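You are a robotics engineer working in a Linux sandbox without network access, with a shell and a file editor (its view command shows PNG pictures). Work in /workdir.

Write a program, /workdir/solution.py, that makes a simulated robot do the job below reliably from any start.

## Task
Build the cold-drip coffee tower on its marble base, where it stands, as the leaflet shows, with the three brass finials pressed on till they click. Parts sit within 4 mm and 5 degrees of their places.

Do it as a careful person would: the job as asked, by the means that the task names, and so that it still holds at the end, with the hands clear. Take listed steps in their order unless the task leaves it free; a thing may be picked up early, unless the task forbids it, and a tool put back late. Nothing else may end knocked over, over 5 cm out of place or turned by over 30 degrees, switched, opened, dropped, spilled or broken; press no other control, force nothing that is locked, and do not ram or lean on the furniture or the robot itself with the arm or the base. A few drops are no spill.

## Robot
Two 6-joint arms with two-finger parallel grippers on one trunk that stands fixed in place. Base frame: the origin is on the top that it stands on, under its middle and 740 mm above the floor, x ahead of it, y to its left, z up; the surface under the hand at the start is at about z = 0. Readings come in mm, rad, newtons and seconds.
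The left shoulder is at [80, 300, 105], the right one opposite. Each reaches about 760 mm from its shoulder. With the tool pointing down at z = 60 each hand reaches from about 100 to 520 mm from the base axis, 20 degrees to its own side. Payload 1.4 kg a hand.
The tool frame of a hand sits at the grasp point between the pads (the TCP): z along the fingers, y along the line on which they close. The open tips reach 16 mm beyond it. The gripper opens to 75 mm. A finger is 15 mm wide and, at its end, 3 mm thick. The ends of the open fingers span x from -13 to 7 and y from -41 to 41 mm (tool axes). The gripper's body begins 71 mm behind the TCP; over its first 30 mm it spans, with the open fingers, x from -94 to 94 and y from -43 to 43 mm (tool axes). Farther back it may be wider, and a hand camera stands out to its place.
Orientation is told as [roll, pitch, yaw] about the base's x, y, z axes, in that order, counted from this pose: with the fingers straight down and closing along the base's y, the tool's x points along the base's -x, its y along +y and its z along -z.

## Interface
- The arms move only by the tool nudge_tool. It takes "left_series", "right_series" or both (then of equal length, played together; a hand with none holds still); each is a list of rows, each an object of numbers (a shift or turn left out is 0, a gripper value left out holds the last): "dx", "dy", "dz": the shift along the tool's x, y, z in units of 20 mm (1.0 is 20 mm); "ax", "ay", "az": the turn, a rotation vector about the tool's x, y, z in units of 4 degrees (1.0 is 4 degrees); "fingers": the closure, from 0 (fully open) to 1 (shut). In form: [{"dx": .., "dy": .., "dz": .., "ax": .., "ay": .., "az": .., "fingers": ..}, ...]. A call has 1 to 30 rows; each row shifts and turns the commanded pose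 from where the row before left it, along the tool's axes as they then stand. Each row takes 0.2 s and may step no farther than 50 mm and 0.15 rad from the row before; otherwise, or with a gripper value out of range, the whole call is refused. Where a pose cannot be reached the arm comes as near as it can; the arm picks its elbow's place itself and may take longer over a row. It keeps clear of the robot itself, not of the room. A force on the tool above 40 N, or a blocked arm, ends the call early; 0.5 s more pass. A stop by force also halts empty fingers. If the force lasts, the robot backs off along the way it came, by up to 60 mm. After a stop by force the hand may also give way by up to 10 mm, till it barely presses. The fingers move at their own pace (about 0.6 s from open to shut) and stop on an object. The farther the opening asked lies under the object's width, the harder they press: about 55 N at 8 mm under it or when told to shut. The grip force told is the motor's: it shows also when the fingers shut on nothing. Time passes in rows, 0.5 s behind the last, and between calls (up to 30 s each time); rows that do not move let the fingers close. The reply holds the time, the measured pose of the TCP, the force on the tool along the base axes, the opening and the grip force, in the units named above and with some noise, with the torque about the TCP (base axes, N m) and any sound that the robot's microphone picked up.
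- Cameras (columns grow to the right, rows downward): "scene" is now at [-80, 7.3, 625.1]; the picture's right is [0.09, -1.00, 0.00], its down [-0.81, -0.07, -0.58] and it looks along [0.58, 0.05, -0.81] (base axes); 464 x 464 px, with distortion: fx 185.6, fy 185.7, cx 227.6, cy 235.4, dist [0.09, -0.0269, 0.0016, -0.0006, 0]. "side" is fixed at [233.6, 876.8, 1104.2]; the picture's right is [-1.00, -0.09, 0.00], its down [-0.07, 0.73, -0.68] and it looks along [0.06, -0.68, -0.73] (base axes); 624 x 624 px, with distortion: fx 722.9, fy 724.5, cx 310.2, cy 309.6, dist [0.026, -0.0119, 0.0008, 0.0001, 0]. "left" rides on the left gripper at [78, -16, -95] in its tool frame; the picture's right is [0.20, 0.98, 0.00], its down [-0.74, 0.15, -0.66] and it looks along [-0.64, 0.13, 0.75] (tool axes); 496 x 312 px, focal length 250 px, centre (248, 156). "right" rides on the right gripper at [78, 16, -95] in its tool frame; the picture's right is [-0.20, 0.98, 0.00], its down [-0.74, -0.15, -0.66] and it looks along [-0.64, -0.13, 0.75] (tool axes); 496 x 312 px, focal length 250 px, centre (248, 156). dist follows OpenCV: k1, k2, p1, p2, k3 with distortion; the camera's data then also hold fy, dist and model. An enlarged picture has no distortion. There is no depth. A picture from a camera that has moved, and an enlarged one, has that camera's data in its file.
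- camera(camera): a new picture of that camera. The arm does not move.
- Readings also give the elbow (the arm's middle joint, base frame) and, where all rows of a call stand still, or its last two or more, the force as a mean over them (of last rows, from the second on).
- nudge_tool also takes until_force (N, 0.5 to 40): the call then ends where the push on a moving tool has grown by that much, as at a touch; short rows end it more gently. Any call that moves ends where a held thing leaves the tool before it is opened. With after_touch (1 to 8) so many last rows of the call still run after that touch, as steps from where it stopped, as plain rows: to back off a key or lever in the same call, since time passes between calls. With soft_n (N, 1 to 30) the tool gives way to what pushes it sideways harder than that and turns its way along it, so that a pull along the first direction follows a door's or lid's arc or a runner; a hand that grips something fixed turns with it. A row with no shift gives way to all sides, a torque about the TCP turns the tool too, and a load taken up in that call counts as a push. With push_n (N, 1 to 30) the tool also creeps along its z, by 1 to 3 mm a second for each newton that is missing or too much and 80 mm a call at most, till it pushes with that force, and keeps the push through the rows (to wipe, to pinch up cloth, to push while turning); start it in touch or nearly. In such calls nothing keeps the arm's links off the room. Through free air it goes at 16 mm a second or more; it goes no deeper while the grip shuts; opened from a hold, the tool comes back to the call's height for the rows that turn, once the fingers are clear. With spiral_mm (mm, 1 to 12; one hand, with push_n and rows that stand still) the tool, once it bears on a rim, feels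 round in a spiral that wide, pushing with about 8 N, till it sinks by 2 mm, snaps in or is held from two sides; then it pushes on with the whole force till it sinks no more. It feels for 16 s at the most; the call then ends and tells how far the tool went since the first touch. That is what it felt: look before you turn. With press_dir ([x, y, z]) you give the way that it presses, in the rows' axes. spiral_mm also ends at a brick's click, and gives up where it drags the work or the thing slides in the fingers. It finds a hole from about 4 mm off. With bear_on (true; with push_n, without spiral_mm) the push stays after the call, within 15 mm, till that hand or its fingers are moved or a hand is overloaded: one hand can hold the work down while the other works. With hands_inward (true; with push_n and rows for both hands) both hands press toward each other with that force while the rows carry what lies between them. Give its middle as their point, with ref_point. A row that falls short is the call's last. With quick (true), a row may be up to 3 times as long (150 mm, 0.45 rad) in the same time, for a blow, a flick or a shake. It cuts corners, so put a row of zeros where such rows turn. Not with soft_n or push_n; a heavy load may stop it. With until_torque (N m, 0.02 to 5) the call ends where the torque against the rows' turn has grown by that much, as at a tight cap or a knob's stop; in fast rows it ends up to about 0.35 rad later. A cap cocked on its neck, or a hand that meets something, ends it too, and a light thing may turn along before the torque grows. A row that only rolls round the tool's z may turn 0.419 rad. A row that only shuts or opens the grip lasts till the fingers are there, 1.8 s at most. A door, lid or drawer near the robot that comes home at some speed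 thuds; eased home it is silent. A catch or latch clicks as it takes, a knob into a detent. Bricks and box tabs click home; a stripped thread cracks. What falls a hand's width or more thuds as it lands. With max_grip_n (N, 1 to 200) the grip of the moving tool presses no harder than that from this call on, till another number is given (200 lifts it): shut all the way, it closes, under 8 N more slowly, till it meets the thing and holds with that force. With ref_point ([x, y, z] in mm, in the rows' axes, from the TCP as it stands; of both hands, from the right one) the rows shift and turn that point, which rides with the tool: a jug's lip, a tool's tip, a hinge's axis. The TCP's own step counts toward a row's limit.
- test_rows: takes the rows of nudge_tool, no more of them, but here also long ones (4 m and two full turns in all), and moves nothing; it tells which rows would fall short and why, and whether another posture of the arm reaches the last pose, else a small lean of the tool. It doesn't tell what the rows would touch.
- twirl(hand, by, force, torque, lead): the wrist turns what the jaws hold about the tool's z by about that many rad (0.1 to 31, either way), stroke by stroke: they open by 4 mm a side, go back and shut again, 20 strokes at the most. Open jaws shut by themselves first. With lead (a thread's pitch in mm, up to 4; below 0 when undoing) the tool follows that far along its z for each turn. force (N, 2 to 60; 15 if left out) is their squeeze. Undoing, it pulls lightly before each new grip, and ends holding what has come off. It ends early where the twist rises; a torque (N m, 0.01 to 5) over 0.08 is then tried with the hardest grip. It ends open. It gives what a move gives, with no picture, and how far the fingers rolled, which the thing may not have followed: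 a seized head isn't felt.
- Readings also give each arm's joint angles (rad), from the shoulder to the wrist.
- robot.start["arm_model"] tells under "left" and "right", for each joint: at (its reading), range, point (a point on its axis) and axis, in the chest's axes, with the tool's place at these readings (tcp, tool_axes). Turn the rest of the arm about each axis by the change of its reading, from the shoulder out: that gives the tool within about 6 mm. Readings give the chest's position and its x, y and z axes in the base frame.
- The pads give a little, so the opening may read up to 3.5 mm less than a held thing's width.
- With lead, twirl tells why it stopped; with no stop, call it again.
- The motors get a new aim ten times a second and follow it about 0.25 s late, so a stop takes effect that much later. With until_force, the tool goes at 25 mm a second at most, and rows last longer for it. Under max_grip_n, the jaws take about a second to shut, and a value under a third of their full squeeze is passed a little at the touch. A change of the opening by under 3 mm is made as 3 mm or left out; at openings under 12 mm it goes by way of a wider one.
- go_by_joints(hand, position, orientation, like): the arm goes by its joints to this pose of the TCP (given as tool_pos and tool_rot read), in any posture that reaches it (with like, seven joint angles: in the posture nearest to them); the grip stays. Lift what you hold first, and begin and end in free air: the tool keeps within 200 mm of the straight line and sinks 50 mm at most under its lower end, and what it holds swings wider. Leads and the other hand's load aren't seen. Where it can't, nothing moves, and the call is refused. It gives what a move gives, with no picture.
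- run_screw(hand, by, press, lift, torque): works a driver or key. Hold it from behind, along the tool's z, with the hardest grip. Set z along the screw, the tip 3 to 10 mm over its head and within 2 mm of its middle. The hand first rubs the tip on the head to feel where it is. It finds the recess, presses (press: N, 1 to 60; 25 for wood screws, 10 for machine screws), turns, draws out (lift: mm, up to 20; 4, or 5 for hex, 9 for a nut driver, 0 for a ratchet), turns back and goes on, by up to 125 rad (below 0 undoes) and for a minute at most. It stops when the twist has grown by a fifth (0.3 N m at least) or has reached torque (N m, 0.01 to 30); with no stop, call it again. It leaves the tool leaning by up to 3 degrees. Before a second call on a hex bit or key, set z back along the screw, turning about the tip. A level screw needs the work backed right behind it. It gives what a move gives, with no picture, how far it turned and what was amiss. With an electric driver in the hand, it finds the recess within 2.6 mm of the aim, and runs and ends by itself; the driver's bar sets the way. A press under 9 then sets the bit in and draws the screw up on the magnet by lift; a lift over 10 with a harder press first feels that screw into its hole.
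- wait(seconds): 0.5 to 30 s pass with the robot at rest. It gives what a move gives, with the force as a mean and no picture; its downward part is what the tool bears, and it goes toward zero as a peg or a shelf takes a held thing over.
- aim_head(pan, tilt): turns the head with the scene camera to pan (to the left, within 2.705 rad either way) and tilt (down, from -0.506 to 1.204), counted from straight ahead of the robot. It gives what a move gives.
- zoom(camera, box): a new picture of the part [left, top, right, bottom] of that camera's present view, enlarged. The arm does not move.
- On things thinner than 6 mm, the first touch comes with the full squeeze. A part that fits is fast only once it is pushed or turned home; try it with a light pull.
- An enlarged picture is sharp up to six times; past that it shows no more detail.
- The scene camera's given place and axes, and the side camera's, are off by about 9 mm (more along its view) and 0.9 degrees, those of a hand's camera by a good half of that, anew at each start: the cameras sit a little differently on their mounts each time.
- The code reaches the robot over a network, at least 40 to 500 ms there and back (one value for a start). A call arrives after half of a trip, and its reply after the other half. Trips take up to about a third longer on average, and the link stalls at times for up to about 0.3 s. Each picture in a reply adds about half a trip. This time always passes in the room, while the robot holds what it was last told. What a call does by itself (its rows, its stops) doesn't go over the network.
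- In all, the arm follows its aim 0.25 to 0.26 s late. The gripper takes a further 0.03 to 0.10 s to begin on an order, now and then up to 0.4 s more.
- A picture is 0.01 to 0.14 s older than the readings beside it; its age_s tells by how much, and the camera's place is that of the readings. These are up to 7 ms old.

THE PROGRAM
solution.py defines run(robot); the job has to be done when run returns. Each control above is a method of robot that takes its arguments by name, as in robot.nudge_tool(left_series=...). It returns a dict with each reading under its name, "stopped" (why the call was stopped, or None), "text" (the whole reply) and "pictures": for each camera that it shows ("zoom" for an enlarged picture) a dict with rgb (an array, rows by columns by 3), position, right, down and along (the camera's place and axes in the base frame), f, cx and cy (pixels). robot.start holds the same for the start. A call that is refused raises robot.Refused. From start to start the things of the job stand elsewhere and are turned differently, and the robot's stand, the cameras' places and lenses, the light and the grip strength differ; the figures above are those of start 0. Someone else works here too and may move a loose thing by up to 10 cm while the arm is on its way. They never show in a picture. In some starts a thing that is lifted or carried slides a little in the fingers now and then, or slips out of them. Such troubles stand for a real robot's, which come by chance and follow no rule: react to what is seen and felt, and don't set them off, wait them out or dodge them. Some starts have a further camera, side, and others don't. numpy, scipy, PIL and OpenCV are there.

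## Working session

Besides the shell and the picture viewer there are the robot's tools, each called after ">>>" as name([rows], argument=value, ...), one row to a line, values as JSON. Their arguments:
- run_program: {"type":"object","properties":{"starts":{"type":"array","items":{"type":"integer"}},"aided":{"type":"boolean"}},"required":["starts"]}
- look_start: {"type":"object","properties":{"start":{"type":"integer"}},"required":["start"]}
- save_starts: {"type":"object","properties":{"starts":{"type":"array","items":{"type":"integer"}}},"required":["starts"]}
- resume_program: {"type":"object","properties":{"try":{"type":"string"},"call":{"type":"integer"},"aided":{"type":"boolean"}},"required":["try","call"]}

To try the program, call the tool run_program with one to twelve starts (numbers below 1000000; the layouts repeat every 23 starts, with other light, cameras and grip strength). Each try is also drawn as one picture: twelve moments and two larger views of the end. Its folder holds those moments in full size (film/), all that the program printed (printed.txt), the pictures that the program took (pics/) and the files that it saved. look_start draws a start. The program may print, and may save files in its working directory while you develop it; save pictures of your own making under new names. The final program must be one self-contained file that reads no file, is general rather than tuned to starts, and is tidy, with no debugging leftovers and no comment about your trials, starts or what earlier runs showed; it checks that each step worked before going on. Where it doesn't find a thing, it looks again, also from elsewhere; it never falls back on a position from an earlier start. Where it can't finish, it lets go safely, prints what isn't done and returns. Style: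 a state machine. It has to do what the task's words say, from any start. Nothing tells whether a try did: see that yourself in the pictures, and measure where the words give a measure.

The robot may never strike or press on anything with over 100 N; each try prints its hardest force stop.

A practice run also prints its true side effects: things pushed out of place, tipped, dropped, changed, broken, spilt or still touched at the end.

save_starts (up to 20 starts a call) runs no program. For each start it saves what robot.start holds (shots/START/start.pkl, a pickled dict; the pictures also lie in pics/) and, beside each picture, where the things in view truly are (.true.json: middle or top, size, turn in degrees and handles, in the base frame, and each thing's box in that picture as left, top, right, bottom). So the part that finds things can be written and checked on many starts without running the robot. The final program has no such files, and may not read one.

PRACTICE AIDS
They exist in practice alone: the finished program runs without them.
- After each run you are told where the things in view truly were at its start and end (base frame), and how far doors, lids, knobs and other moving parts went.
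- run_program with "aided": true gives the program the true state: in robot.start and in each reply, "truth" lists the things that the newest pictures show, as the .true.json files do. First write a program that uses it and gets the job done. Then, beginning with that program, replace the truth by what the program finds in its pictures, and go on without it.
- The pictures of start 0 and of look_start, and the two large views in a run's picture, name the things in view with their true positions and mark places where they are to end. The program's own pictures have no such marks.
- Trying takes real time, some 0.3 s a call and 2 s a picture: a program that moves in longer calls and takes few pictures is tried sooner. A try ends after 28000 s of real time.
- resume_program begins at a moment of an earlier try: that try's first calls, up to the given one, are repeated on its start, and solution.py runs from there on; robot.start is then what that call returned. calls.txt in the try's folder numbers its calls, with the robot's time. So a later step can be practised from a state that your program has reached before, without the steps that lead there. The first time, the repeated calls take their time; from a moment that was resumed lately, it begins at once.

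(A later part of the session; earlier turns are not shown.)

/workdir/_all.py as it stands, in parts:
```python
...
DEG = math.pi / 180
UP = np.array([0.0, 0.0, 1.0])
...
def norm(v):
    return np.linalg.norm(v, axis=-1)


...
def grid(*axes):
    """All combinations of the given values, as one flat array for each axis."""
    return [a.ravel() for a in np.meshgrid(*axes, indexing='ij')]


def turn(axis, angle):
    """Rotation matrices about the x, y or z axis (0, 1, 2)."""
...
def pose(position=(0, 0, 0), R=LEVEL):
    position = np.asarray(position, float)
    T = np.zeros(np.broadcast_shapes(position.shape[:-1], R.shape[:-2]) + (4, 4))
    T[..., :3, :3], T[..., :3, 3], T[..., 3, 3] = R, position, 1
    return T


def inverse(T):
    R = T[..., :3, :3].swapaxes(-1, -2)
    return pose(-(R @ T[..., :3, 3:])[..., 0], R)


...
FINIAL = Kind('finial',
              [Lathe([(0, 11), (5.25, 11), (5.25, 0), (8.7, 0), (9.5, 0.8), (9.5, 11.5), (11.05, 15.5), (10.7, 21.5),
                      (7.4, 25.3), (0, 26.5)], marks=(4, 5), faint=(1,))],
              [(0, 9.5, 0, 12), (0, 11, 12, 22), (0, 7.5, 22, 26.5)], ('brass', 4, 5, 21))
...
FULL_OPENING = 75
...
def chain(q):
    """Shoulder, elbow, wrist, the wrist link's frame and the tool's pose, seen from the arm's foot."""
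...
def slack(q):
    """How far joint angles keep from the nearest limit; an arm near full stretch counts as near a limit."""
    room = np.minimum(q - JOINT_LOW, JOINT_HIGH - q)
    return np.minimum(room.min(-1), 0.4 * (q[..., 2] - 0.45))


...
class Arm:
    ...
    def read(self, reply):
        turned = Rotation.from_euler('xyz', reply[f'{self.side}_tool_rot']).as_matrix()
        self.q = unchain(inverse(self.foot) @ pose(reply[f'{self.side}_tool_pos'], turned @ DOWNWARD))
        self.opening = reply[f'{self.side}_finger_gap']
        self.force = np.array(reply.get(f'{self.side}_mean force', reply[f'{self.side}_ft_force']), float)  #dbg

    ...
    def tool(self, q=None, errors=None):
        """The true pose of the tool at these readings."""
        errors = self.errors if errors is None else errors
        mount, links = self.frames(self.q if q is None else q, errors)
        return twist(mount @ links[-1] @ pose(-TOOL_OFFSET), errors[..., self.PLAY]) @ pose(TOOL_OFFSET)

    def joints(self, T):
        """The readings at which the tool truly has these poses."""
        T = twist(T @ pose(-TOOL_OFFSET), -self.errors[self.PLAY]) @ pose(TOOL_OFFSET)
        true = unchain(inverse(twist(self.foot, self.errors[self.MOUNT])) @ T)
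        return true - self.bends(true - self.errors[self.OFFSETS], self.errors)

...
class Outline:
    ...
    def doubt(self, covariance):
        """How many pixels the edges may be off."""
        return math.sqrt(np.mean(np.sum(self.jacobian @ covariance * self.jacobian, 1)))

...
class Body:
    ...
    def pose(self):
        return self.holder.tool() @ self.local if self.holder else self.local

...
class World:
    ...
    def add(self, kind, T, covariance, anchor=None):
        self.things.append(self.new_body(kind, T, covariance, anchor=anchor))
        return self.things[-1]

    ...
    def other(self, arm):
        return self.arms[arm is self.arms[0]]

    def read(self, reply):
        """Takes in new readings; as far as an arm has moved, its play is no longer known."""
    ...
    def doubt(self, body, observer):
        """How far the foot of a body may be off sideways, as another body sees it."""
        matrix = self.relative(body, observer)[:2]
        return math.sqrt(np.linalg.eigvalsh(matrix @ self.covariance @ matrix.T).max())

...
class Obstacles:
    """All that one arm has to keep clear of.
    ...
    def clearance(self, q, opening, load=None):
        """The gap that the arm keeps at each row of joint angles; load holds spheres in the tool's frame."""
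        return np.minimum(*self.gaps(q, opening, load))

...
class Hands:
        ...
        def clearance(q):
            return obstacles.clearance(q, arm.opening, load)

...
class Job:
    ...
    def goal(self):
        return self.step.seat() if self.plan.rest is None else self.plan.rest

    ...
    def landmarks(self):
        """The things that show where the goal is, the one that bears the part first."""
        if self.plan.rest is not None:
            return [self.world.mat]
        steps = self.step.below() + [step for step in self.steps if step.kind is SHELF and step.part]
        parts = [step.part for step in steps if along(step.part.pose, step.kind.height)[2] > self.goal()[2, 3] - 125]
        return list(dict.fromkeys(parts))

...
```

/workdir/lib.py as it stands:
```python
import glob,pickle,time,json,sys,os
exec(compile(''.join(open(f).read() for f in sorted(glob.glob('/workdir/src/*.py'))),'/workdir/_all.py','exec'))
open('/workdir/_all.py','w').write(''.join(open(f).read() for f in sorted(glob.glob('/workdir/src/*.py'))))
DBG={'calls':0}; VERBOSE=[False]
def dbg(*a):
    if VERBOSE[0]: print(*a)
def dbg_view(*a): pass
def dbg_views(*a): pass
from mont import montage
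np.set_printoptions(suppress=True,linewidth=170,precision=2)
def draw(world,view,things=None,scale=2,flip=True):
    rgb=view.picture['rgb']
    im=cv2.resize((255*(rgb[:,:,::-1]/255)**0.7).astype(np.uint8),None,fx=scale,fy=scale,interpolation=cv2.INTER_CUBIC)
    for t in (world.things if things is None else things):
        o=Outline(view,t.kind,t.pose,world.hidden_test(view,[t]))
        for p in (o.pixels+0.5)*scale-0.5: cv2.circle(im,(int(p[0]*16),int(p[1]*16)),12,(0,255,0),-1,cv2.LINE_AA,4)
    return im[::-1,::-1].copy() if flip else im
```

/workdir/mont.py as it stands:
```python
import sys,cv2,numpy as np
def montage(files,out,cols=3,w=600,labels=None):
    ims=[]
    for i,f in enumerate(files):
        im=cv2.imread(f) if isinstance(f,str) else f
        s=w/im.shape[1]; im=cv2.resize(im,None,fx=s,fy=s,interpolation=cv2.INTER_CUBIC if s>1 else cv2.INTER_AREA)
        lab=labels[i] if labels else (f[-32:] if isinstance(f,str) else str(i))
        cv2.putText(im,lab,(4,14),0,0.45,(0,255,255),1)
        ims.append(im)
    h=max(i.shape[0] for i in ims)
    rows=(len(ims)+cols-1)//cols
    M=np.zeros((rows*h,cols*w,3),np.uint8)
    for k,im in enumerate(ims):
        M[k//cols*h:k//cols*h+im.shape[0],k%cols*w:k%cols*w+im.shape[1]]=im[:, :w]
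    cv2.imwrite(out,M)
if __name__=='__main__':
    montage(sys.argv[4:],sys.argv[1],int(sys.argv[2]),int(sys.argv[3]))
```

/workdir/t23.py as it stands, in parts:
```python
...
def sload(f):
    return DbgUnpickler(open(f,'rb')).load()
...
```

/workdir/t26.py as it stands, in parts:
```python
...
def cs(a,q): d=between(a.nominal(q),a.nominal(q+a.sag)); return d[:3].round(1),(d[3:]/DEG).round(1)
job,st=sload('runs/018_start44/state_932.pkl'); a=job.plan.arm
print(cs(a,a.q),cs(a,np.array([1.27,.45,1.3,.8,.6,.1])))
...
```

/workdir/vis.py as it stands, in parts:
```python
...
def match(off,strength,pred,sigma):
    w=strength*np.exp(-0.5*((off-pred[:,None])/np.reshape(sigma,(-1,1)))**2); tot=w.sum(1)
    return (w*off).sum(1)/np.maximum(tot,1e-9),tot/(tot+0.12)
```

```bash
cd /workdir && ls runs/018_start41 | grep -v "^v[0-9]\|^state_\|^set_" ; cat > t30.py <<'E'
import re,glob,collections,numpy as np
res=collections.defaultdict(list)
for f in sorted(glob.glob('runs/018_*/log.txt')):
    step=None;state=None;last=None
    for l in open(f):
        m=re.match(r'^([a-z][a-z 0-9]*?) (left|right) cost',l)
        if m: step=re.sub(r' \d','',m.group(1))
        m=re.match(r'^\[(\w+)\]',l)
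        if m:
            if state=='CHECK' and last is not None: res[step].append(last)
            state=m.group(1);last=None
        m=re.match(r'\s+offset \[(.*?)\] \[(.*?)\]',l)
        if m and state=='CHECK': last=np.array((m.group(1)+' '+m.group(2)).split(),float)
np.set_printoptions(precision=1,suppress=True,linewidth=200)
for k,v in res.items():
    v=np.array(v);print(k,len(v),'z med %.1f'%np.median(v[:,2]),'sd %.1f'%v[:,2].std(),'xy max %.1f'%np.hypot(v[:,0],v[:,1]).max(),'tilt max %.1f'%np.hypot(v[:,3],v[:,4]).max())
    if k in('filter disc','drip screen','lid','finial'): print('   ',v[:,2])
E
python t30.py
```

```text
calls.txt
film
film.png
log.txt
pics
printed.txt
solution.py
carafe 12 z med -0.1 sd 0.2 xy max 1.6 tilt max 0.7
long post 36 z med -0.4 sd 0.4 xy max 1.5 tilt max 0.6
lower shelf 12 z med 0.2 sd 0.2 xy max 1.2 tilt max 0.4
brew cup 12 z med 0.1 sd 0.2 xy max 2.3 tilt max 1.5
filter disc 18 z med 0.0 sd 1.7 xy max 2.2 tilt max 1.2
    [0.  0.  0.  2.5 0.  0.  0.  0.  0.  4.  3.1 3.7 3.5 3.7 3.4 1.5 0.  0. ]
drip screen 12 z med -0.5 sd 0.1 xy max 1.1 tilt max 0.3
    [-0.4 -0.4 -0.4 -0.3 -0.3 -0.5 -0.5 -0.5 -0.5 -0.5 -0.7 -0.4]
short post 36 z med 0.3 sd 0.1 xy max 1.7 tilt max 0.7
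upper shelf 12 z med 0.2 sd 0.2 xy max 0.8 tilt max 0.3
finial 34 z med 0.5 sd 0.4 xy max 2.3 tilt max 3.2
    [1.6 0.5 0.2 0.1 0.2 0.4 0.7 0.6 0.4 1.  1.2 0.5 0.6 0.2 0.4 1.5 0.2 0.3 0.2 0.1 0.3 0.6 0.4 1.  0.8 0.5 0.3 0.1 0.2 1.2 0.7 0.5 0.5 0.3]
water tank 11 z med -0.2 sd 0.4 xy max 1.8 tilt max 1.0
lid 8 z med -4.3 sd 1.6 xy max 0.9 tilt max 14.2
    [-5.9 -4.8 -3.6 -0.8 -4.9 -3.9 -4.7 -1.7]
```

```bash
cd /workdir && sed -n 528,632p runs/018_start23/log.txt | grep -v "steer" | cut -c1-150
```

```text
upper shelf left cost 1.1 slant 45 from [ 362. -223.   25.] [0. 0. 1.] rest False
[REACH] t=1036 cpu=206 call=525
   v149 l lock 0.72 shelf:0.76 lid:0.79
[GRASP] t=1052 cpu=207 call=530
   v150 l lock 0.69 shelf:0.78
   gap 53.3 for 57
   v151 l lock 0.71 shelf:0.79
   in hand [1.9 0.8 1. ] [-0.   0.4 -0.1] gap 53.3
[CARRY] t=1068 cpu=208 call=541
   v152 l lock 0.79 shelf:0.81 short:0.85 short:0.77 short:0.89
   v153 r lock 0.8 shelf:0.80 short:0.78 short:0.88 short:0.80 shelf:0.88
   offset [-0.8 -1.8 33.5] [ 0.4  0.5 -0.5] F [ 0.19 -0.04 -0.49] doubt 0.81
[SEAT] t=1087 cpu=211 call=548
   v154 l lock 0.78 shelf:0.80 short:0.81 short:0.79 short:0.88
   v155 r lock 0.79 shelf:0.79 short:0.77 shelf:0.84 short:0.86
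   offset [-0.  -0.4 25.4] [ 0.1  0.2 -0.2] F [ 1.17 -0.72 -0.34] doubt 0.75
   aim 18.4 reads [ 0.1 -0.  21.5] [-0.4 -0.4  0.1] F [ 0.6 -0.7  1.3]
   aim 13.4 reads [ 1.  -0.3 22.7] [-0.8 -1.4  0.1] F [ 0.6 -0.2  1.4]
   push 1.5 reads [-1.1  0.7 21.6] [0.8 0.7 0. ] F [0.7 0.4 0.1]
   push 3.0 reads [ 0.5  0.3 20.9] [0.7 0.5 0.3] F [0.  0.5 1.5]
   push 4.5 reads [ 0.5  0.  20.9] [0.9 0.5 0.4] F [ 0.4 -0.7  2.7]
   push 6.0 reads [ 1.1  0.4 20.4] [0.7 0.3 0.2] F [-0.3 -0.5  3.8]
SETBACK upper shelf the part does not go into its place
[RECOVER] t=1114 cpu=213 call=559
   v156 l lock 0.8 shelf:0.80
[CARRY] t=1119 cpu=213 call=563
   v157 l lock 0.8 shelf:0.82 short:0.85 short:0.81 short:0.89
   v158 r lock 0.82 shelf:0.77 shelf:0.84 short:0.82 short:0.87 short:0.86
   offset [ 0.1 -0.9 34.5] [ 0.7  0.4 -0.1] F [ 0.1  -0.14 -0.98] doubt 0.74
[SEAT] t=1136 cpu=215 call=570
   v159 l lock 0.8 shelf:0.81 short:0.84 short:0.77 short:0.89
   v160 r lock 0.81 shelf:0.78 shelf:0.83 short:0.82 short:0.86 short:0.86
   offset [-0.5 -0.6 27.1] [-0.   0.3 -0.4] F [ 0.68 -0.56 -0.25] doubt 0.72
   aim 19.1 reads [ 0.9  0.4 22.1] [-0.3 -0.6  0.2] F [ 1.5 -0.9  0.3]
   aim 14.1 reads [ 2.  -0.4 22.8] [-0.8 -1.3  0.2] F [0.5 0.1 2.4]
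   push 1.5 reads [ 0.1  1.9 21.8] [0.7 0.5 0.2] F [ 1.3 -0.4  0.8]
   push 3.0 reads [ 1.6  0.6 21. ] [ 0.7  0.3 -0.1] F [-1.2  0.   2. ]
   push 4.5 reads [ 1.4  0.4 21. ] [0.7 0.2 0.4] F [ 0.4 -0.3  2.7]
   push 6.0 reads [ 1.4  0.8 20.7] [0.8 0.2 0.3] F [ 0.8 -0.3  4.1]
SETBACK upper shelf the part does not go into its place
[RECOVER] t=1164 cpu=217 call=582
   v161 l lock 0.81 shelf:0.81
[CARRY] t=1169 cpu=218 call=586
   v162 l lock 0.8 shelf:0.81 short:0.83 short:0.81 short:0.87
   v163 r lock 0.82 shelf:0.81 short:0.81 short:0.86 short:0.84 shelf:0.85
   offset [-0.7 -0.9 34.1] [ 0.5  0.4 -0.4] F [ 0.06 -0.35 -0.64] doubt 0.75
[SEAT] t=1185 cpu=220 call=593
   v164 l lock 0.79 shelf:0.82 short:0.82 short:0.79 short:0.89
   v165 r lock 0.82 shelf:0.84 short:0.81 short:0.85 short:0.83 shelf:0.85
   offset [ 0.6  1.2 26.8] [ 0.   0.3 -0.2] F [ 0.91 -0.02 -0.07] doubt 0.71
   aim 19.8 reads [ 0.1 -0.4 21.5] [ 0.  -0.3 -0.1] F [ 1.2 -0.4  1. ]
   aim 14.8 reads [ 1.8 -1.5 22.6] [-0.6 -1.3  0.1] F [ 0.  -0.3  2.1]
   push 1.5 reads [-0.7  0.5 21.5] [ 0.5  0.5 -0.1] F [-0.1 -0.2 -1.2]
   push 3.0 reads [ 0.3 -0.4 21. ] [0.4 0.2 0. ] F [-1.   0.4  1.2]
   push 4.5 reads [ 0.2 -0.1 21. ] [ 0.8  0.3 -0. ] F [ 0.8 -0.4  2.5]
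   push 6.0 reads [ 0.8 -0.1 20.6] [0.7 0.3 0.2] F [-0.3 -0.7  5.3]
SETBACK upper shelf the part does not go into its place
[RECOVER] t=1216 cpu=222 call=607
   v166 l lock 0.82 shelf:0.81
[CARRY] t=1221 cpu=223 call=611
   v167 l lock 0.81 shelf:0.80 short:0.83 short:0.82 short:0.89
   v168 r lock 0.82 shelf:0.86 short:0.84 short:0.83 shelf:0.89 short:0.87
   offset [ 0.5  0.5 34.4] [ 0.4  0.3 -0.5] F [ 0.87 -0.32 -0.21] doubt 0.80
[SEAT] t=1240 cpu=225 call=619
   v169 l lock 0.8 shelf:0.81 short:0.84 short:0.80 short:0.89
   v170 r lock 0.8 shelf:0.85 short:0.78 short:0.79 shelf:0.86 short:0.86
   offset [-1.2  0.1 26.2] [ 0.1  0.2 -0.2] F [ 0.74 -0.39  0.24] doubt 0.76
   aim 18.9 reads [-0.1 -0.2 22.2] [-0.4 -0.4  0.2] F [1.3 0.1 0.7]
   aim 13.9 reads [ 0.9 -0.4 22.6] [-0.7 -1.2 -0.1] F [-0.1  0.4  1. ]
   push 1.5 reads [-0.4  0.6 21.4] [0.3 0.3 0.1] F [-0.1  0.  -0.8]
   push 3.0 reads [ 0.5  0.6 21.2] [ 0.5  0.4 -0. ] F [-0.6 -0.7  2. ]
   push 4.5 reads [ 0.1  0.8 20.8] [0.7 0.4 0.2] F [-0.1  0.3  1.5]
   push 6.0 reads [-0.2  0.7 20.6] [0.8 0.5 0.3] F [-0.2 -0.2  4.1]
SETBACK upper shelf the part does not go into its place
[RECOVER] t=1269 cpu=227 call=631
   v171 l lock 0.8 shelf:0.79
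[CARRY] t=1274 cpu=229 call=635
```

```bash
cd /workdir && cat ov.py | head -30; sed -n 632,720p runs/018_start23/log.txt | grep -v "steer" | cut -c1-150 | grep -v "^   v" ; python ov.py 018_start23 154 155 160 165
```

```text
# ov.py run n1 n2 ... : montage of debug overlays
import sys,cv2
from mont import montage
ims=[cv2.imread('runs/%s/v%03d.jpg'%(sys.argv[1],int(n))) for n in sys.argv[2:]]
montage(ims,'v/m1.png',2 if len(ims)<5 else 3,620 if len(ims)<5 else 480,sys.argv[2:])
[CARRY] t=1274 cpu=229 call=635
[SEAT] t=1293 cpu=231 call=640
   offset [-0.8 -0.7  7.5] [ 0.1  0.4 -0.2] F [ 0.31 -0.15 -0.22] doubt 0.73
   aim 0.8 reads [ 2.4 -3.   5.7] [-0.8 -0.6  0.1] F [-0.1 -0.7  1.9]
   aim -4.2 reads [ 3.2 -4.9  4.7] [-1.2 -0.9 -0.1] F [-0.2  0.9  1.7]
   offset [ 1.5 -4.8  5.6] [-1.4 -1.1 -0.3] F [-0.15  0.05  2.34] doubt 1.09
[RELEASE] t=1309 cpu=234 call=653
[CHECK] t=1316 cpu=234 call=656
[CHOOSE] t=1316 cpu=234 call=656
[FIND] t=1316 cpu=234 call=656
   set_661 1
   trial shelf [32, 29, 28, 26, 19, 0] colour 0.31 (array([222., -15.,  10.]), array([-0.04, -0.  ,  1.  ]))
[CHOOSE] t=1327 cpu=235 call=661
upper shelf left cost 2.2 slant 45 from [221. -15.  11.] [-0.05  0.    1.  ] rest False
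[REACH] t=1327 cpu=236 call=661
[GRASP] t=1339 cpu=236 call=665
   gap 53.3 for 57
   in hand [ 1.6 -1.   0.5] [0.4 0.4 0.9] gap 53.3
[CARRY] t=1354 cpu=237 call=675
   offset [ 3.5 -1.1 35.5] [ 0.  -0.2  0.2] F [-0.7   0.06 -1.84] doubt 0.67
[SEAT] t=1369 cpu=239 call=681
   offset [ 1.   0.2 25.2] [0.2 0.1 0.1] F [ 0.63 -0.38 -0.09] doubt 0.69
   aim 19.0 reads [ 0.4 -0.1 18.6] [0.2 0.1 0.1] F [ 0.8 -0.5  0.8]
   aim 13.6 reads [-0.6  0.  13.2] [-0.2 -0.  -0.2] F [ 0.4 -0.2  0.6]
   aim 1.2 reads [-0.1  0.6  1.8] [-0.1 -0.2 -0. ] F [ 0.8 -0.5  0.3]
   aim -3.6 reads [-0.8 -1.1  0.9] [-0.4 -0.8 -0.2] F [0.8 0.1 1.1]
   aim -7.6 reads [ 0.4 -0.1  1.5] [-0.8 -1.2 -0. ] F [-0.4  0.3  1. ]
   offset [ 0.1 -0.7  1.9] [-0.9 -1.2 -0.1] F [-0.34  0.08  1.37] doubt 0.69
[RELEASE] t=1387 cpu=241 call=695
[CHECK] t=1394 cpu=241 call=698
   offset [ 0.5 -0.   0.3] [-0.   0.1  0. ] F [-0.76  0.39 -0.46] doubt 0.47
[CHOOSE] t=1395 cpu=242 call=701
finial 1 left cost 2.3 slant 80 from [240. 239.  13.] [ 0.43 -0.9   0.1 ] rest False
[REACH] t=1395 cpu=242 call=701
[GRASP] t=1410 cpu=243 call=706
   gap 20.7 for 22
   in hand [0.7 0.3 1. ] [-0.1 -0.3  0.2] gap 20.7
[CARRY] t=1422 cpu=243 call=715
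   offset [ 0.7  3.9 22.2] [ 0.8 -0.   0.9] F [-0.26  0.11  0.03] doubt 0.65
[SEAT] t=1439 cpu=245 call=721
```

View /workdir/v/m1.png

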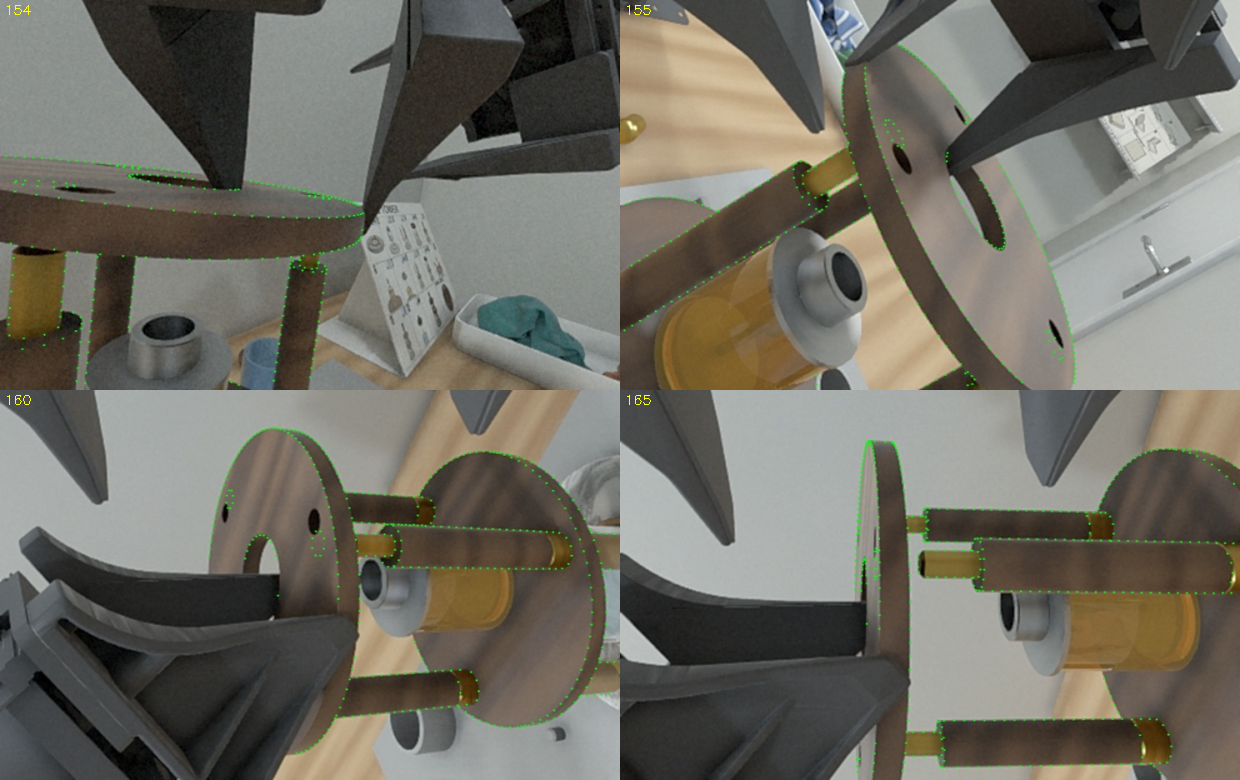

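```bash
cd /workdir && for s in 29 31 41 36 44; do echo "== $s"; n=$(grep -n "does not go into" runs/018_start$s/log.txt | head -1 | cut -d: -f1); sed -n "$((n-22)),$((n))p" runs/018_start$s/log.txt | grep -v "steer\|^\[" | cut -c1-130 | tail -14; done
```

```text
== 29
   in hand [ 0.2  0.9 -1. ] [-0.4 -0.2 -1.1] gap 53.5
   v075 l lock 0.73 shelf:0.86 long:0.86 long:0.83
   v076 r lock 0.77 marble:0.78 shelf:0.84 long:0.85 long:0.89 long:0.81
   offset [-2.4 -1.4 33.6] [-0.3  0.2 -0.2] F [-0.25  0.69 -1.19] doubt 0.76
   v077 l lock 0.73 shelf:0.85 long:0.86 long:0.82
   v078 r lock 0.78 marble:0.79 shelf:0.83 long:0.86 long:0.89 long:0.81
   offset [-0.4 -1.9 26.7] [-0.1 -0.  -0.2] F [ 0.7  -0.17 -0.63] doubt 0.70
   aim 16.5 reads [ 1.5 -1.5 20.1] [-0.3 -0.4  0. ] F [ 0.2 -0.8  0.8]
   aim 11.5 reads [ 2.8 -1.9 19.6] [-0.7 -1.1  0.3] F [ 0.9 -0.6  1.5]
   push 1.5 reads [-1.4  3.  20.3] [0.6 0.  0.3] F [-0.7 -1.1  0.3]
   push 3.0 reads [-1.4  5.1 19.6] [1.6 0.1 0.3] F [-0.1  0.2  1.3]
   push 4.5 reads [-0.6  5.6 18.8] [ 2.  -0.2  0.2] F [ 1.5 -0.1  3.1]
   push 6.0 reads [-0.1  9.1 18.1] [ 2.9 -0.2  0.4] F [ 0.6 -0.8  4.7]
SETBACK lower shelf the part does not go into its place
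== 31
   in hand [-0.2  0.  -0.2] [-0.  -0.5  0.3] gap 20.8
   v164 l lock 0.87 finial:0.83 shelf:0.89 short:0.88
   v165 r lock 0.74 shelf:0.81 finial:0.75 short:0.73
   offset [-1.4  2.4 21.1] [0.1 1.3 0.3] F [-0.11 -0.15 -0.52] doubt 0.39
   v166 l lock 0.87 shelf:0.87 finial:0.82 short:0.87
   v167 r lock 0.77 finial:0.74 shelf:0.81 short:0.76
   offset [ 1.4  1.4 14.1] [0.4 0.3 0.1] F [ 0.74 -0.37 -0.18] doubt 0.33
   aim 8.4 reads [ 0.4  0.  11.7] [-0.3 -0.5 -0. ] F [1.1 0.3 0. ]
   aim 3.4 reads [ 0.8  0.2 11.4] [-0.8 -1.3  0. ] F [-0.6 -0.3  1.9]
   push 1.5 reads [-1.   1.5 11.4] [0.2 0.4 0.1] F [0.1 0.5 0.9]
   push 3.0 reads [-0.9  0.9 10.9] [0.3 0.7 0.4] F [-0.5  0.2  2.1]
   push 4.5 reads [-0.7  1.3 10.4] [0.4 0.6 0.2] F [-0.2  0.3  3.9]
   push 6.0 reads [-0.6  0.7  9.7] [0.5 0.8 0.4] F [1.4 0.1 5.3]
SETBACK finial 1 the part does not go into its place
== 41
   in hand [ 0.2 -0.1  0.7] [-0.1  1.1  0.5] gap 20.8
   v273 r lock 0.78 shelf:0.77 finial:0.80 short:0.83
   v274 l lock 0.73 finial:0.84 shelf:0.80 short:0.75
   offset [-1.3  1.4 23.8] [-0.7  1.3 -0.3] F [ 0.06 -0.08 -0.54] doubt 0.52
   v275 r lock 0.79 shelf:0.78 finial:0.75 short:0.79
   v276 l lock 0.74 finial:0.82 shelf:0.78 short:0.67
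   offset [ 1.3 -0.1 16.9] [ 0.2 -0.4 -0.2] F [1.01 0.54 0.04] doubt 0.44
   aim 9.8 reads [ 0.4 -0.  12.4] [ 0.1 -0.4  0.1] F [1.  0.8 0.7]
   aim 4.8 reads [ 0.3  0.1 12.3] [ 0.7 -1.2  0.2] F [1.3 0.1 2.3]
   push 1.5 reads [-1.5 -0.6 12.2] [-0.3  0.5 -0.1] F [-0.5 -0.1  0. ]
   push 3.0 reads [-0.9 -0.9 11.8] [-0.3  0.3 -0.1] F [-0.6 -0.1  1.5]
   push 4.5 reads [-1.4  0.  11.3] [-0.2  0.6 -0.1] F [-0.1  0.1  3.6]
   push 6.0 reads [-1.3  0.2 10.9] [-0.3  0.7  0. ] F [0.2 0.4 5.1]
SETBACK finial 1 the part does not go into its place
== 36
   in hand [-4.5  0.3  0.3] [-0.5  0.7  0.4] gap 17.7
   v147 r lock 0.8 short:0.73 shelf:0.85
   v148 l lock 0.77 short:0.78 shelf:0.81 long:0.39
   offset [ 0.8 -2.5 24.6] [ 1.1 -1.8 -0.1] F [-0.62 -0.14 -1.1 ] doubt 0.37
   v149 r lock 0.79 shelf:0.84 short:0.71
   v150 l lock 0.8 shelf:0.79 short:0.78
   offset [-0.3 -0.6 13.3] [-0.5  0.5 -0.1] F [-0.02  0.08 -0.58] doubt 0.30
   aim 8.3 reads [ 1.1 -0.  13.1] [ 0.1 -0.3  0. ] F [-0.8 -0.4  1.6]
   aim 3.3 reads [ 3.4  3.1 13.6] [ 1.  -1.3  0.1] F [ 1.2 -1.4  2.5]
   push 1.5 reads [-0.7 -0.3 12.5] [-0.3  0.1 -0.1] F [ 0.  -0.2  0.7]
   push 3.0 reads [-0.8 -0.7 12. ] [-0.2  0.4 -0.3] F [0.2 0.2 2.7]
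   push 4.5 reads [-2.2 -1.1 11.9] [-0.4  0.4  0. ] F [1.2 0.2 3.2]
   push 6.0 reads [-2.2 -0.7 11.4] [-0.5  0.6 -0. ] F [0.9 0.5 3.9]
SETBACK short post 3 the part does not go into its place
== 44
   in hand [-0.9 -0.2 -0.8] [ 0.  -0.4 -0.1] gap 17.7
   v143 l lock 0.82 short:0.72
   v144 r lock 0.79 short:0.81 shelf:0.79 long:0.57
   offset [-1.2 -0.1 27.5] [0.7 0.5 0.1] F [-0.29  0.06 -0.66] doubt 0.59
   v145 l lock 0.81 short:0.72
   v146 r lock 0.77 short:0.82 shelf:0.77
   offset [ 0.1  0.8 15.4] [ 0.4  0.4 -0.6] F [ 0.59 -0.42  0.34] doubt 0.52
   aim 7.9 reads [ 0.3 -0.5 13. ] [-0.2 -0.5 -0. ] F [ 0.6 -0.6  1.2]
   aim 2.9 reads [ 5.1 -2.4 13.4] [-0.8 -1.8 -0.1] F [0.1 0.  1.8]
   push 1.5 reads [-1.9  0.7 12.7] [ 0.2  0.8 -0. ] F [ 1.  -0.6  0.6]
   push 3.0 reads [-1.7  0.6 12.2] [0.3 0.5 0.1] F [ 0.6 -0.9  1.9]
   push 4.5 reads [-2.3  0.4 11.7] [0.2 0.7 0.2] F [ 1.4 -0.3  3.6]
   push 6.0 reads [-1.9  0.5 11.5] [0.4 0.8 0.1] F [ 0.2 -0.6  6.2]
SETBACK short post 1 the part does not go into its place
```

```bash
cd /workdir && cat t23.py | head -30; cat fake.py; ls runs/018_start44/state_* | tr '\n' ' ' | sed 's#runs/018_start44/##g'; head -5 runs/018_start44/calls.txt | cut -c1-250
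```

```text
from lib import *
class DbgUnpickler(pickle.Unpickler):
    def persistent_load(self, k): return globals()[k]
def sload(f):
    return DbgUnpickler(open(f,'rb')).load()
if __name__=='__main__':
    job,st=sload('runs/017_start5/state_693.pkl'); w=job.world
    step=next(s for s in job.steps if not s.part); part=[t for t in job.loose_parts() if t.kind is FINIAL][0]
    print(part.pose, step.seat())
    for t in w.things: print(t.kind.name,t.middle.round(),t.pose[:3,2])
    for arm in w.arms:
        on=arrival(w,arm,part,step.seat(),HANDLING[FINIAL]); s=station(w,arm,part,part.pose)
        print(arm.side,'onward slants',[(round(SLANTS[i]/DEG),round(on[0,i].min(),1)) for i in range(len(SLANTS)) if np.isfinite(on[0,i]).any()])
        print(arm.side,'station slants',[(round(SLANTS[i]/DEG),round(s[0,i].min(),1)) for i in range(len(SLANTS)) if np.isfinite(s[0,i]).any()])
# kinematic smoke test of the state machine: vision stubbed, a perfect arm
exec(open('t23.py').read().split("if __name__")[0])
class Fake:
    class Refused(Exception): pass
    def __init__(s,job,floor=None):
        s.job=job; s.T={a.side:a.nominal(a.command) for a in job.world.arms}; s.gap={a.side:a.opening for a in job.world.arms}; s.t=job.world.readings['time']; s.n=0; s.floor=floor
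    def reply(s):
        s.n+=1; s.t+=0.8; r={'time':s.t,'stopped':None,'heard':'snap'}
        for a in s.job.world.arms:
            k=a.side; T=s.T[k].copy()
            if s.floor and a.held and s.job.plan:
                h=((a.tool(unchain(inverse(a.foot)@T))@a.held.local)-s.job.goal())[:3,3]
                if norm(h[:2])<30 and h[2]<s.floor(s): T[2,3]+=s.floor(s)-h[2]
            r[k+'_tool_pos']=T[:3,3]; r[k+'_tool_rot']=Rotation.from_matrix(T[:3,:3]@DOWNWARD).as_euler('xyz'); r[k+'_finger_gap']=s.gap[k]; r[k+'_ft_force']=[0,0,0]
        return r
    def wait(s,seconds): s.t+=seconds; return s.reply()
    def nudge_tool(s,**kw):
        for k in ('left','right'):
            rows=kw.get(k+'_series',[]); assert len(rows)<=30
            for r in rows:
                d=np.array([r.get(x,0) for x in ('dx','dy','dz')])*20; a=np.array([r.get(x,0) for x in ('ax','ay','az')])*4*DEG
                assert norm(d)<=50 and norm(a)<=.15
                s.T[k]=s.T[k]@pose(d,rotation(a)); s.t+=.2
                if 'fingers' in r: s.gap[k]=75*(1-r['fingers']) if r['fingers']<1 else HANDLING[s.job.plan.part.kind].grips[0][1]-1
        return s.reply()
def dbg_call(*a): pass
def dbg_twist(A, B):
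    d = between(A, B); return '%s %s' % (d[:3].round(1), (d[3:] / DEG).round(1))
def dbg_state(job,state): dbg('[%s]'%state.name,round(job.robot.t))
def look(self,arm,things,points=None,leeway=None): self.hands.call('wait',seconds=.5); return {t:0.8 for t in things}
def inspect(self,thing): thing.sure=True
Eyes.look=look; Eyes.inspect=inspect
import lib; lib.dbg_state,lib.dbg_call,lib.dbg_twist=dbg_state,dbg_call,dbg_twist
def play(f,floor=None,edit=None):
    job,st=sload(f); job.robot=job.hands.robot=Fake(job,floor)
    if edit: edit(job)
    job.run(State[st]); print('calls',job.robot.n,'time',round(job.robot.t),'cpu',round(time.process_time())); return job
if __name__=='__main__':
    play('runs/017_start5/state_128.pkl',lambda s:0)
    VERBOSE[0]=False
    play('runs/017_start5/state_829.pkl',lambda s:9)
state_1008.pkl state_1022.pkl state_109.pkl state_113.pkl state_122.pkl state_127.pkl state_131.pkl state_135.pkl state_153.pkl state_154.pkl state_166.pkl state_185.pkl state_203.pkl state_225.pkl state_245.pkl state_265.pkl state_290.pkl state_312.pkl state_330.pkl state_351.pkl state_369.pkl state_391.pkl state_413.pkl state_433.pkl state_465.pkl state_486.pkl state_506.pkl state_528.pkl state_540.pkl state_551.pkl state_568.pkl state_587.pkl state_605.pkl state_625.pkl state_646.pkl state_667.pkl state_689.pkl state_697.pkl state_698.pkl state_723.pkl state_746.pkl state_752.pkl state_769.pkl state_784.pkl state_791.pkl state_806.pkl state_813.pkl state_828.pkl state_836.pkl state_851.pkl state_856.pkl state_873.pkl state_888.pkl state_895.pkl state_910.pkl state_917.pkl state_932.pkl state_940.pkl state_954.pkl state_962.pkl state_982.pkl state_999.pkl 1 1.2 s nudge_tool
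2 4.9 s nudge_tool
3 6.4 s nudge_tool
4 9.9 s nudge_tool
5 12.9 s nudge_tool
```

```bash
cd /workdir && n=$(grep -n "^finial 2" runs/018_start44/log.txt | head -1 | cut -d: -f1); sed -n "$n,$((n+75))p" runs/018_start44/log.txt | cut -c1-140
```

```text
finial 2 left cost 2.1 slant 55 from [196. 227.  13.] [-0.87 -0.48  0.09] rest False
[REACH] t=1617 cpu=258 call=746
   v201 l lock 0.78 finial:0.86 finial:0.84
[GRASP] t=1636 cpu=259 call=751
   steer [ 0.5  6.4 -2.1] [ 0.7  0.2 -0.6]
   !! None {'left hand out of reach, approached as far as the arm can': "row 1 (row 1: the arm would meet the robot's body; short by 3.0 mm 
SETBACK finial 2 the left hand was stopped
[RECOVER] t=1638 cpu=259 call=752
[CHOOSE] t=1638 cpu=259 call=752
finial 2 right cost 2.6 slant 85 from [191.  41.  12.] [-0.99  0.04  0.12] rest False
[REACH] t=1638 cpu=260 call=752
   v202 r lock 0.8 finial:0.76
[GRASP] t=1657 cpu=260 call=757
   steer [-1.5  0.9  1.6] [0.2 1.4 1.4]
   steer [ -2.7   0.6 -22.3] [0.2 1.4 1.4]
   v203 r lock 0.8 finial:0.77
   steer [ -1.5  -0.3 -13.8] [ 0.  -0.3  1.5]
   steer [-0.3 -0.7  0.8] [-0.1 -0.   0.1]
   gap 21.0 for 22
   steer [ 0.  0. 25.] [0. 0. 0.]
   steer [-0.1  1.5  4.7] [ 0.5 -0.3 -0. ]
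   v204 r lock 0.86 finial:0.80
   in hand [-1.2 -0.  -1.5] [-0.2  1.3  0.9] gap 21.0
[CARRY] t=1669 cpu=261 call=765
   v205 r lock 0.86 shelf:0.87 finial:0.85 short:0.87
[SEAT] t=1685 cpu=265 call=769
   steer [  2.5   0.8 -12. ] [-0.5  1.2 -0.8]
   steer [ 0.1 -0.4  5.2] [ 0.7 -0.  -0.3]
   v206 r lock 0.83 shelf:0.84 finial:0.83 short:0.79
   v207 l lock 0.86 shelf:0.88
   offset [-1.6  1.7 11.7] [-0.6 -0.3  0.2] F [0.21 0.3  0.67] doubt 0.51
   steer [ 1.7 -1.8  2.3] [ 0.6  0.3 -0.2]
   steer [ 0.4 -1.2  2.1] [-0.5  0.2 -0.1]
   steer [ 0.2 -0.6  2.3] [-0.7  0.3 -0.1]
   steer [ 0.1 -0.9  2.5] [-0.9  0.3 -0.1]
   aim 6.2 reads [ 0.4  1.1 11.1] [ 2.1 -0.7 -0.3] F [ 0.  -0.1  2.8]
   aim 1.2 reads [-0.4  1.  11.2] [ 2.6 -1.1 -0.4] F [0.2 2.6 6.6]
   push 1.5 reads [ 0.1  0.6 10.8] [ 0.6 -0.1 -0.2] F [-0.4  0.   3.7]
   push 3.0 reads [ 0.   1.3 10.5] [ 1.3 -0.2 -0. ] F [ 0.1 -0.1  4.6]
   push 4.5 reads [ 0.   1.7 10.3] [ 1.  -0.4  0.1] F [-0.4 -0.7  6.2]
   push 6.0 reads [-0.3  1.8  9.8] [ 0.6 -0.2  0.2] F [ 0.1 -1.5  6.3]
SETBACK finial 2 the part does not go into its place
[RECOVER] t=1719 cpu=267 call=784
   v208 r lock 0.83 finial:0.82
[CARRY] t=1725 cpu=267 call=788
   v209 r lock 0.83 shelf:0.85 finial:0.84 short:0.81
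[SEAT] t=1729 cpu=269 call=791
   steer [ 0.2 -2.4  5. ] [ 0.7  0.  -0.1]
   steer [-0.8 -1.2  5.2] [-0.3  0.2 -0.1]
   v210 r lock 0.82 shelf:0.85 finial:0.83 short:0.79
   v211 l lock 0.86 shelf:0.87
   offset [ 0.1  1.9 12. ] [ 0.6  0.1 -0.2] F [-0.03 -1.17  0.73] doubt 0.55
   steer [-0.1 -1.7  2. ] [-0.6 -0.1  0.2]
   steer [-0.9 -1.3  2.2] [-0.7  0.3  0. ]
   steer [-0.7 -2.   2.4] [-0.9  0.4  0. ]
   steer [-1.3 -1.8  2.6] [-1.2  0.3  0. ]
   aim 6.6 reads [ 1.1  2.  11.4] [ 2.3 -0.7 -0.1] F [-0.4  1.   4.8]
   aim 1.6 reads [ 1.4  2.1 11.2] [ 3.  -1.1 -0.2] F [-0.1  0.6  5.5]
   push 1.5 reads [ 0.4  1.1 10.8] [ 1.  -0.2 -0.3] F [ 0.8 -0.3  4.2]
   push 3.0 reads [ 0.3  1.3 10.6] [ 1.5 -0.4 -0.3] F [-0.4  0.6  4.6]
   push 4.5 reads [-0.1  2.2 10.2] [ 1.6 -0.4  0. ] F [-1.1  0.   7.8]
   push 6.0 reads [0.  2.6 9.7] [ 1.3 -0.2  0.1] F [ 0.5 -0.5  8.3]
SETBACK finial 2 the part does not go into its place
[RECOVER] t=1764 cpu=270 call=806
   v212 r lock 0.83 finial:0.83
[CARRY] t=1770 cpu=270 call=810
   v213 r lock 0.83 shelf:0.84 finial:0.83 short:0.80
[SEAT] t=1774 cpu=272 call=813
   steer [-0.1 -2.8  5. ] [ 0.8 -0.5  0. ]
   steer [-0.9 -1.4  5.1] [-0.5  0.1  0. ]
   v214 r lock 0.83 shelf:0.84 finial:0.82 short:0.80
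   v215 l lock 0.87 shelf:0.87
   offset [ 0.3  2.7 12. ] [ 0.6 -0.4  0.1] F [-0.2   0.8   2.47] doubt 0.54
   steer [-0.2 -2.5  2.1] [-0.6  0.4 -0.1]
   steer [-0.7 -2.3  2.2] [-1.4  0.3  0.1]
   steer [-0.7 -2.   2.3] [-0.9  0.3 -0. ]
```

```bash
cd /workdir && cat lib.py | head -20; cat > t31.py <<'E'
exec(open('t23.py').read().split("if __name__")[0])
job,st=sload('runs/018_start44/state_769.pkl'); world=job.world
arm=world.other(job.plan.arm); target=job.goal()[:3,3]+25*UP; distance=200
print(job.plan.arm.q, job.plan.arm.tool(), arm.q)
far, high, around, roll = grid(distance * np.array([0.75, 1, 1.3, 1.7]), np.arange(5, 80, 10) * DEG, np.arange(0, 360, 15) * DEG, np.arange(-90, 91, 30) * DEG)
R = turn(2, around) @ turn(1, high + math.pi / 2) @ turn(2, roll + math.pi / 2)
eyes = target - far[:, None] * R[..., 2]
q = arm.joints(pose(eyes, R @ turn(0, -17 * DEG)) @ inverse(arm.camera.local))
ok=slack(q)>=0.06; print(ok.sum())
room=Obstacles(world, arm).clearance(q[ok], FULL_OPENING)
out=norm(chain(q[ok])[3][:,:2,3])
print(np.c_[far[ok],high[ok]/DEG,around[ok]/DEG,roll[ok]/DEG,room,out].round())
E
python t31.py | head -70
```

```text
import glob,pickle,time,json,sys,os
exec(compile(''.join(open(f).read() for f in sorted(glob.glob('/workdir/src/*.py'))),'/workdir/_all.py','exec'))
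open('/workdir/_all.py','w').write(''.join(open(f).read() for f in sorted(glob.glob('/workdir/src/*.py'))))
DBG={'calls':0}; VERBOSE=[False]
def dbg(*a):
    if VERBOSE[0]: print(*a)
def dbg_view(*a): pass
def dbg_views(*a): pass
from mont import montage
np.set_printoptions(suppress=True,linewidth=170,precision=2)
def draw(world,view,things=None,scale=2,flip=True):
    rgb=view.picture['rgb']
    im=cv2.resize((255*(rgb[:,:,::-1]/255)**0.7).astype(np.uint8),None,fx=scale,fy=scale,interpolation=cv2.INTER_CUBIC)
    for t in (world.things if things is None else things):
        o=Outline(view,t.kind,t.pose,world.hidden_test(view,[t]))
        for p in (o.pixels+0.5)*scale-0.5: cv2.circle(im,(int(p[0]*16),int(p[1]*16)),12,(0,255,0),-1,cv2.LINE_AA,4)
    return im[::-1,::-1].copy() if flip else im
[1.32 0.49 1.09 0.22 1.32 0.29] [[ -0.05  -0.01   1.   339.04]
 [ -0.01   1.     0.01 153.22]
 [ -1.    -0.01  -0.05 317.87]
 [  0.     0.     0.     1.  ]] [ 0.   -0.29  1.52  1.33 -0.    0.02]
319
[[150.   5.   0. -90. -21. 138.]
 [150.   5.   0. -60. -22. 148.]
 [150.   5.   0. -30. -31. 172.]
 ...
 [260.  35. 345. -90.  -9. 136.]
 [260.  45.   0. -90. -20. 116.]
 [260.  45.  15. -90. -36. 101.]]
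```

```bash
cd /workdir && cat > t32.py <<'E'
exec(open('t23.py').read().split("if __name__")[0])
import collections
rows=collections.defaultdict(list)
for d in sorted(glob.glob('runs/018_*')):
    seen=set()
    for f in sorted(glob.glob(d+'/state_*.pkl'),key=lambda f:int(f.split('_')[-1][:-4])):
        job,st=sload(f)
        if st!='SEAT' or job.plan.rest is not None: continue
        a=job.plan.arm; key=(job.step.name,a.side)
        if key in seen: continue
        seen.add(key)
        rows[job.step.kind.name].append((a.q[0]*-a.sign,a.q[2],abs(a.q[4]),abs(a.q[5]),norm(chain(a.q)[3][:2,3]),job.world.doubt(job.plan.part,job.landmarks()[0])))
        if job.step.kind is FINIAL: print(d[-2:],job.step.name,a.side,job.goal()[:3,3].round(),a.q,'doubt %.2f'%rows[job.step.kind.name][-1][-1])
for k,v in rows.items(): v=np.array(v); print(k,'min',v.min(0),'max',v.max(0))
E
python t32.py
```

```text
23 finial 1 left [498.  49. 272.] [-0.21  0.27  1.33  0.38  1.07  0.24] doubt 0.65
23 finial 2 left [405. 103. 273.] [-0.2   0.16  1.08  1.27  0.88  0.69] doubt 0.34
23 finial 3 left [404.  -3. 273.] [-1.1   0.16  1.7  -0.27 -1.34 -0.07] doubt 0.27
24 finial 1 right [502. -50. 272.] [ 0.25  0.29  1.2   0.57 -0.97 -0.46] doubt 0.34
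24 finial 2 right [408.   4. 273.] [1.09 0.01 1.72 0.05 1.11 0.2 ] doubt 0.30
24 finial 3 left [ 409. -104.  273.] [-1.06  0.37  1.1   0.58 -0.75 -0.24] doubt 0.33
26 finial 1 left [488.   5. 272.] [-0.29  0.48  0.98  0.57  1.27  0.43] doubt 0.46
26 finial 2 right [394.  59. 273.] [1.13 0.19 1.55 0.   1.13 0.13] doubt 0.30
26 finial 3 right [395. -49. 273.] [ 0.25 -0.13  2.23 -0.92 -1.02  0.28] doubt 0.41
27 finial 1 right [448. 104. 273.] [ 0.49  0.58  1.1  -0.09 -1.34 -0.06] doubt 0.50
27 finial 2 left [355. 157. 273.] [ 0.03 -0.52  2.26 -0.13  1.12 -0.01] doubt 0.42
27 finial 3 left [355.  50. 273.] [-1.15  0.15  1.42  1.36 -1.03  1.89] doubt 0.37
29 finial 1 right [489.  -3. 273.] [ 0.3   0.61  0.69  0.89 -1.22 -0.62] doubt 0.56
29 finial 2 left [397.  51. 273.] [-0.67  0.27  0.83  1.25 -0.1  -0.08] doubt 0.35
29 finial 3 left [396. -56. 273.] [-1.12  0.31  1.12  0.7  -1.05 -0.48] doubt 0.33
30 finial 1 left [485.  -0. 273.] [-0.31  0.4   1.21  0.21  1.25  0.37] doubt 0.49
30 finial 2 right [391.  53. 273.] [ 1.16  0.14  1.73 -0.4   1.14 -0.09] doubt 0.28
30 finial 3 right [392. -54. 273.] [ 0.26 -0.17  1.92 -0.07 -1.06 -0.16] doubt 0.40
31 finial 1 left [493. -44. 273.] [-0.46  0.45  1.01  0.5   0.82  0.32] doubt 0.39
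31 finial 2 right [399.   8. 273.] [1.07 0.02 1.72 0.   1.1  0.13] doubt 0.30
31 finial 3 right [400. -99. 273.] [0.83 0.13 1.12 1.2  0.91 0.74] doubt 0.33
36 finial 1 left [487.  58. 273.] [-0.22  0.37  1.02  0.8   1.06  0.5 ] doubt 0.50
36 finial 2 left [393. 111. 273.] [-0.29  0.05  1.22  1.09  0.66  0.46] doubt 0.36
36 finial 3 right [394.   3. 273.] [ 0.35  0.05  1.68  0.03 -1.2  -0.17] doubt 0.48
38 finial 1 left [494.  48. 272.] [-0.24  0.34  1.12  0.68  1.    0.46] doubt 0.49
38 finial 2 left [400. 103. 273.] [-0.09 -0.14  1.77  0.34  1.21  0.34] doubt 0.44
38 finial 3 left [400.  -5. 273.] [-1.06  0.31  1.16  0.85 -1.24 -0.7 ] doubt 0.31
41 finial 1 right [449. 100. 272.] [ 0.49  0.6   0.95  0.28 -1.33 -0.19] doubt 0.52
41 finial 2 left [357. 153. 273.] [-0.14 -0.16  1.46  1.12  0.74  0.56] doubt 0.29
41 finial 3 right [356.  46. 273.] [ 0.5   0.    2.09 -0.88 -1.04  0.38] doubt 0.45
43 finial 1 left [497.   4. 273.] [-0.36  0.39  1.1   0.53  0.91  0.39] doubt 0.49
43 finial 2 left [404.  58. 273.] [-0.96  0.18  1.2   1.03 -1.08 -0.72] doubt 0.34
43 finial 3 right [404. -50. 273.] [0.86 0.14 1.17 1.03 0.76 0.51] doubt 0.32
44 finial 1 right [441. 100. 273.] [ 0.51  0.58  1.09 -0.09 -1.32  0.05] doubt 0.58
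44 finial 2 right [349. 154. 273.] [1.32 0.49 1.09 0.22 1.32 0.29] doubt 0.63
carafe min [  0.52   1.3    0.     0.01 331.11   0.27] max [  0.81   1.96   0.18   0.2  424.05   0.63]
long post min [  0.38   1.35   0.01   0.   197.23   0.29] max [  1.08   2.55   0.71   0.55 450.23   0.63]
shelf min [  0.44   0.61   0.     0.01 286.55   0.72] max [  0.85   1.74   0.36   0.43 408.5    0.9 ]
brew cup min [  0.52   1.1    0.     0.   292.54   0.27] max [  0.76   1.6    0.13   0.15 418.78   0.38]
filter disc min [  0.51   0.49   0.01   0.   321.89   0.28] max [  0.75   1.03   0.13   0.15 424.87   0.56]
drip screen min [  0.63   0.75   0.01   0.03 354.37   0.27] max [  0.92   1.25   0.13   0.17 424.19   0.57]
short post min [  0.36   1.02   0.03   0.   213.69   0.29] max [  0.95   2.03   0.36   0.32 421.58   0.63]
finial min [ -0.03   0.69   0.1    0.01 214.3    0.27] max [  1.32   2.26   1.34   1.89 488.51   0.65]
water tank min [  0.63   0.66   0.     0.   318.92   0.43] max [  0.98   1.83   0.9    0.36 376.8    0.59]
lid min [  0.53   0.49   0.02   0.   270.69   0.29] max [  0.72   0.7    0.17   0.12 359.32   0.4 ]
```

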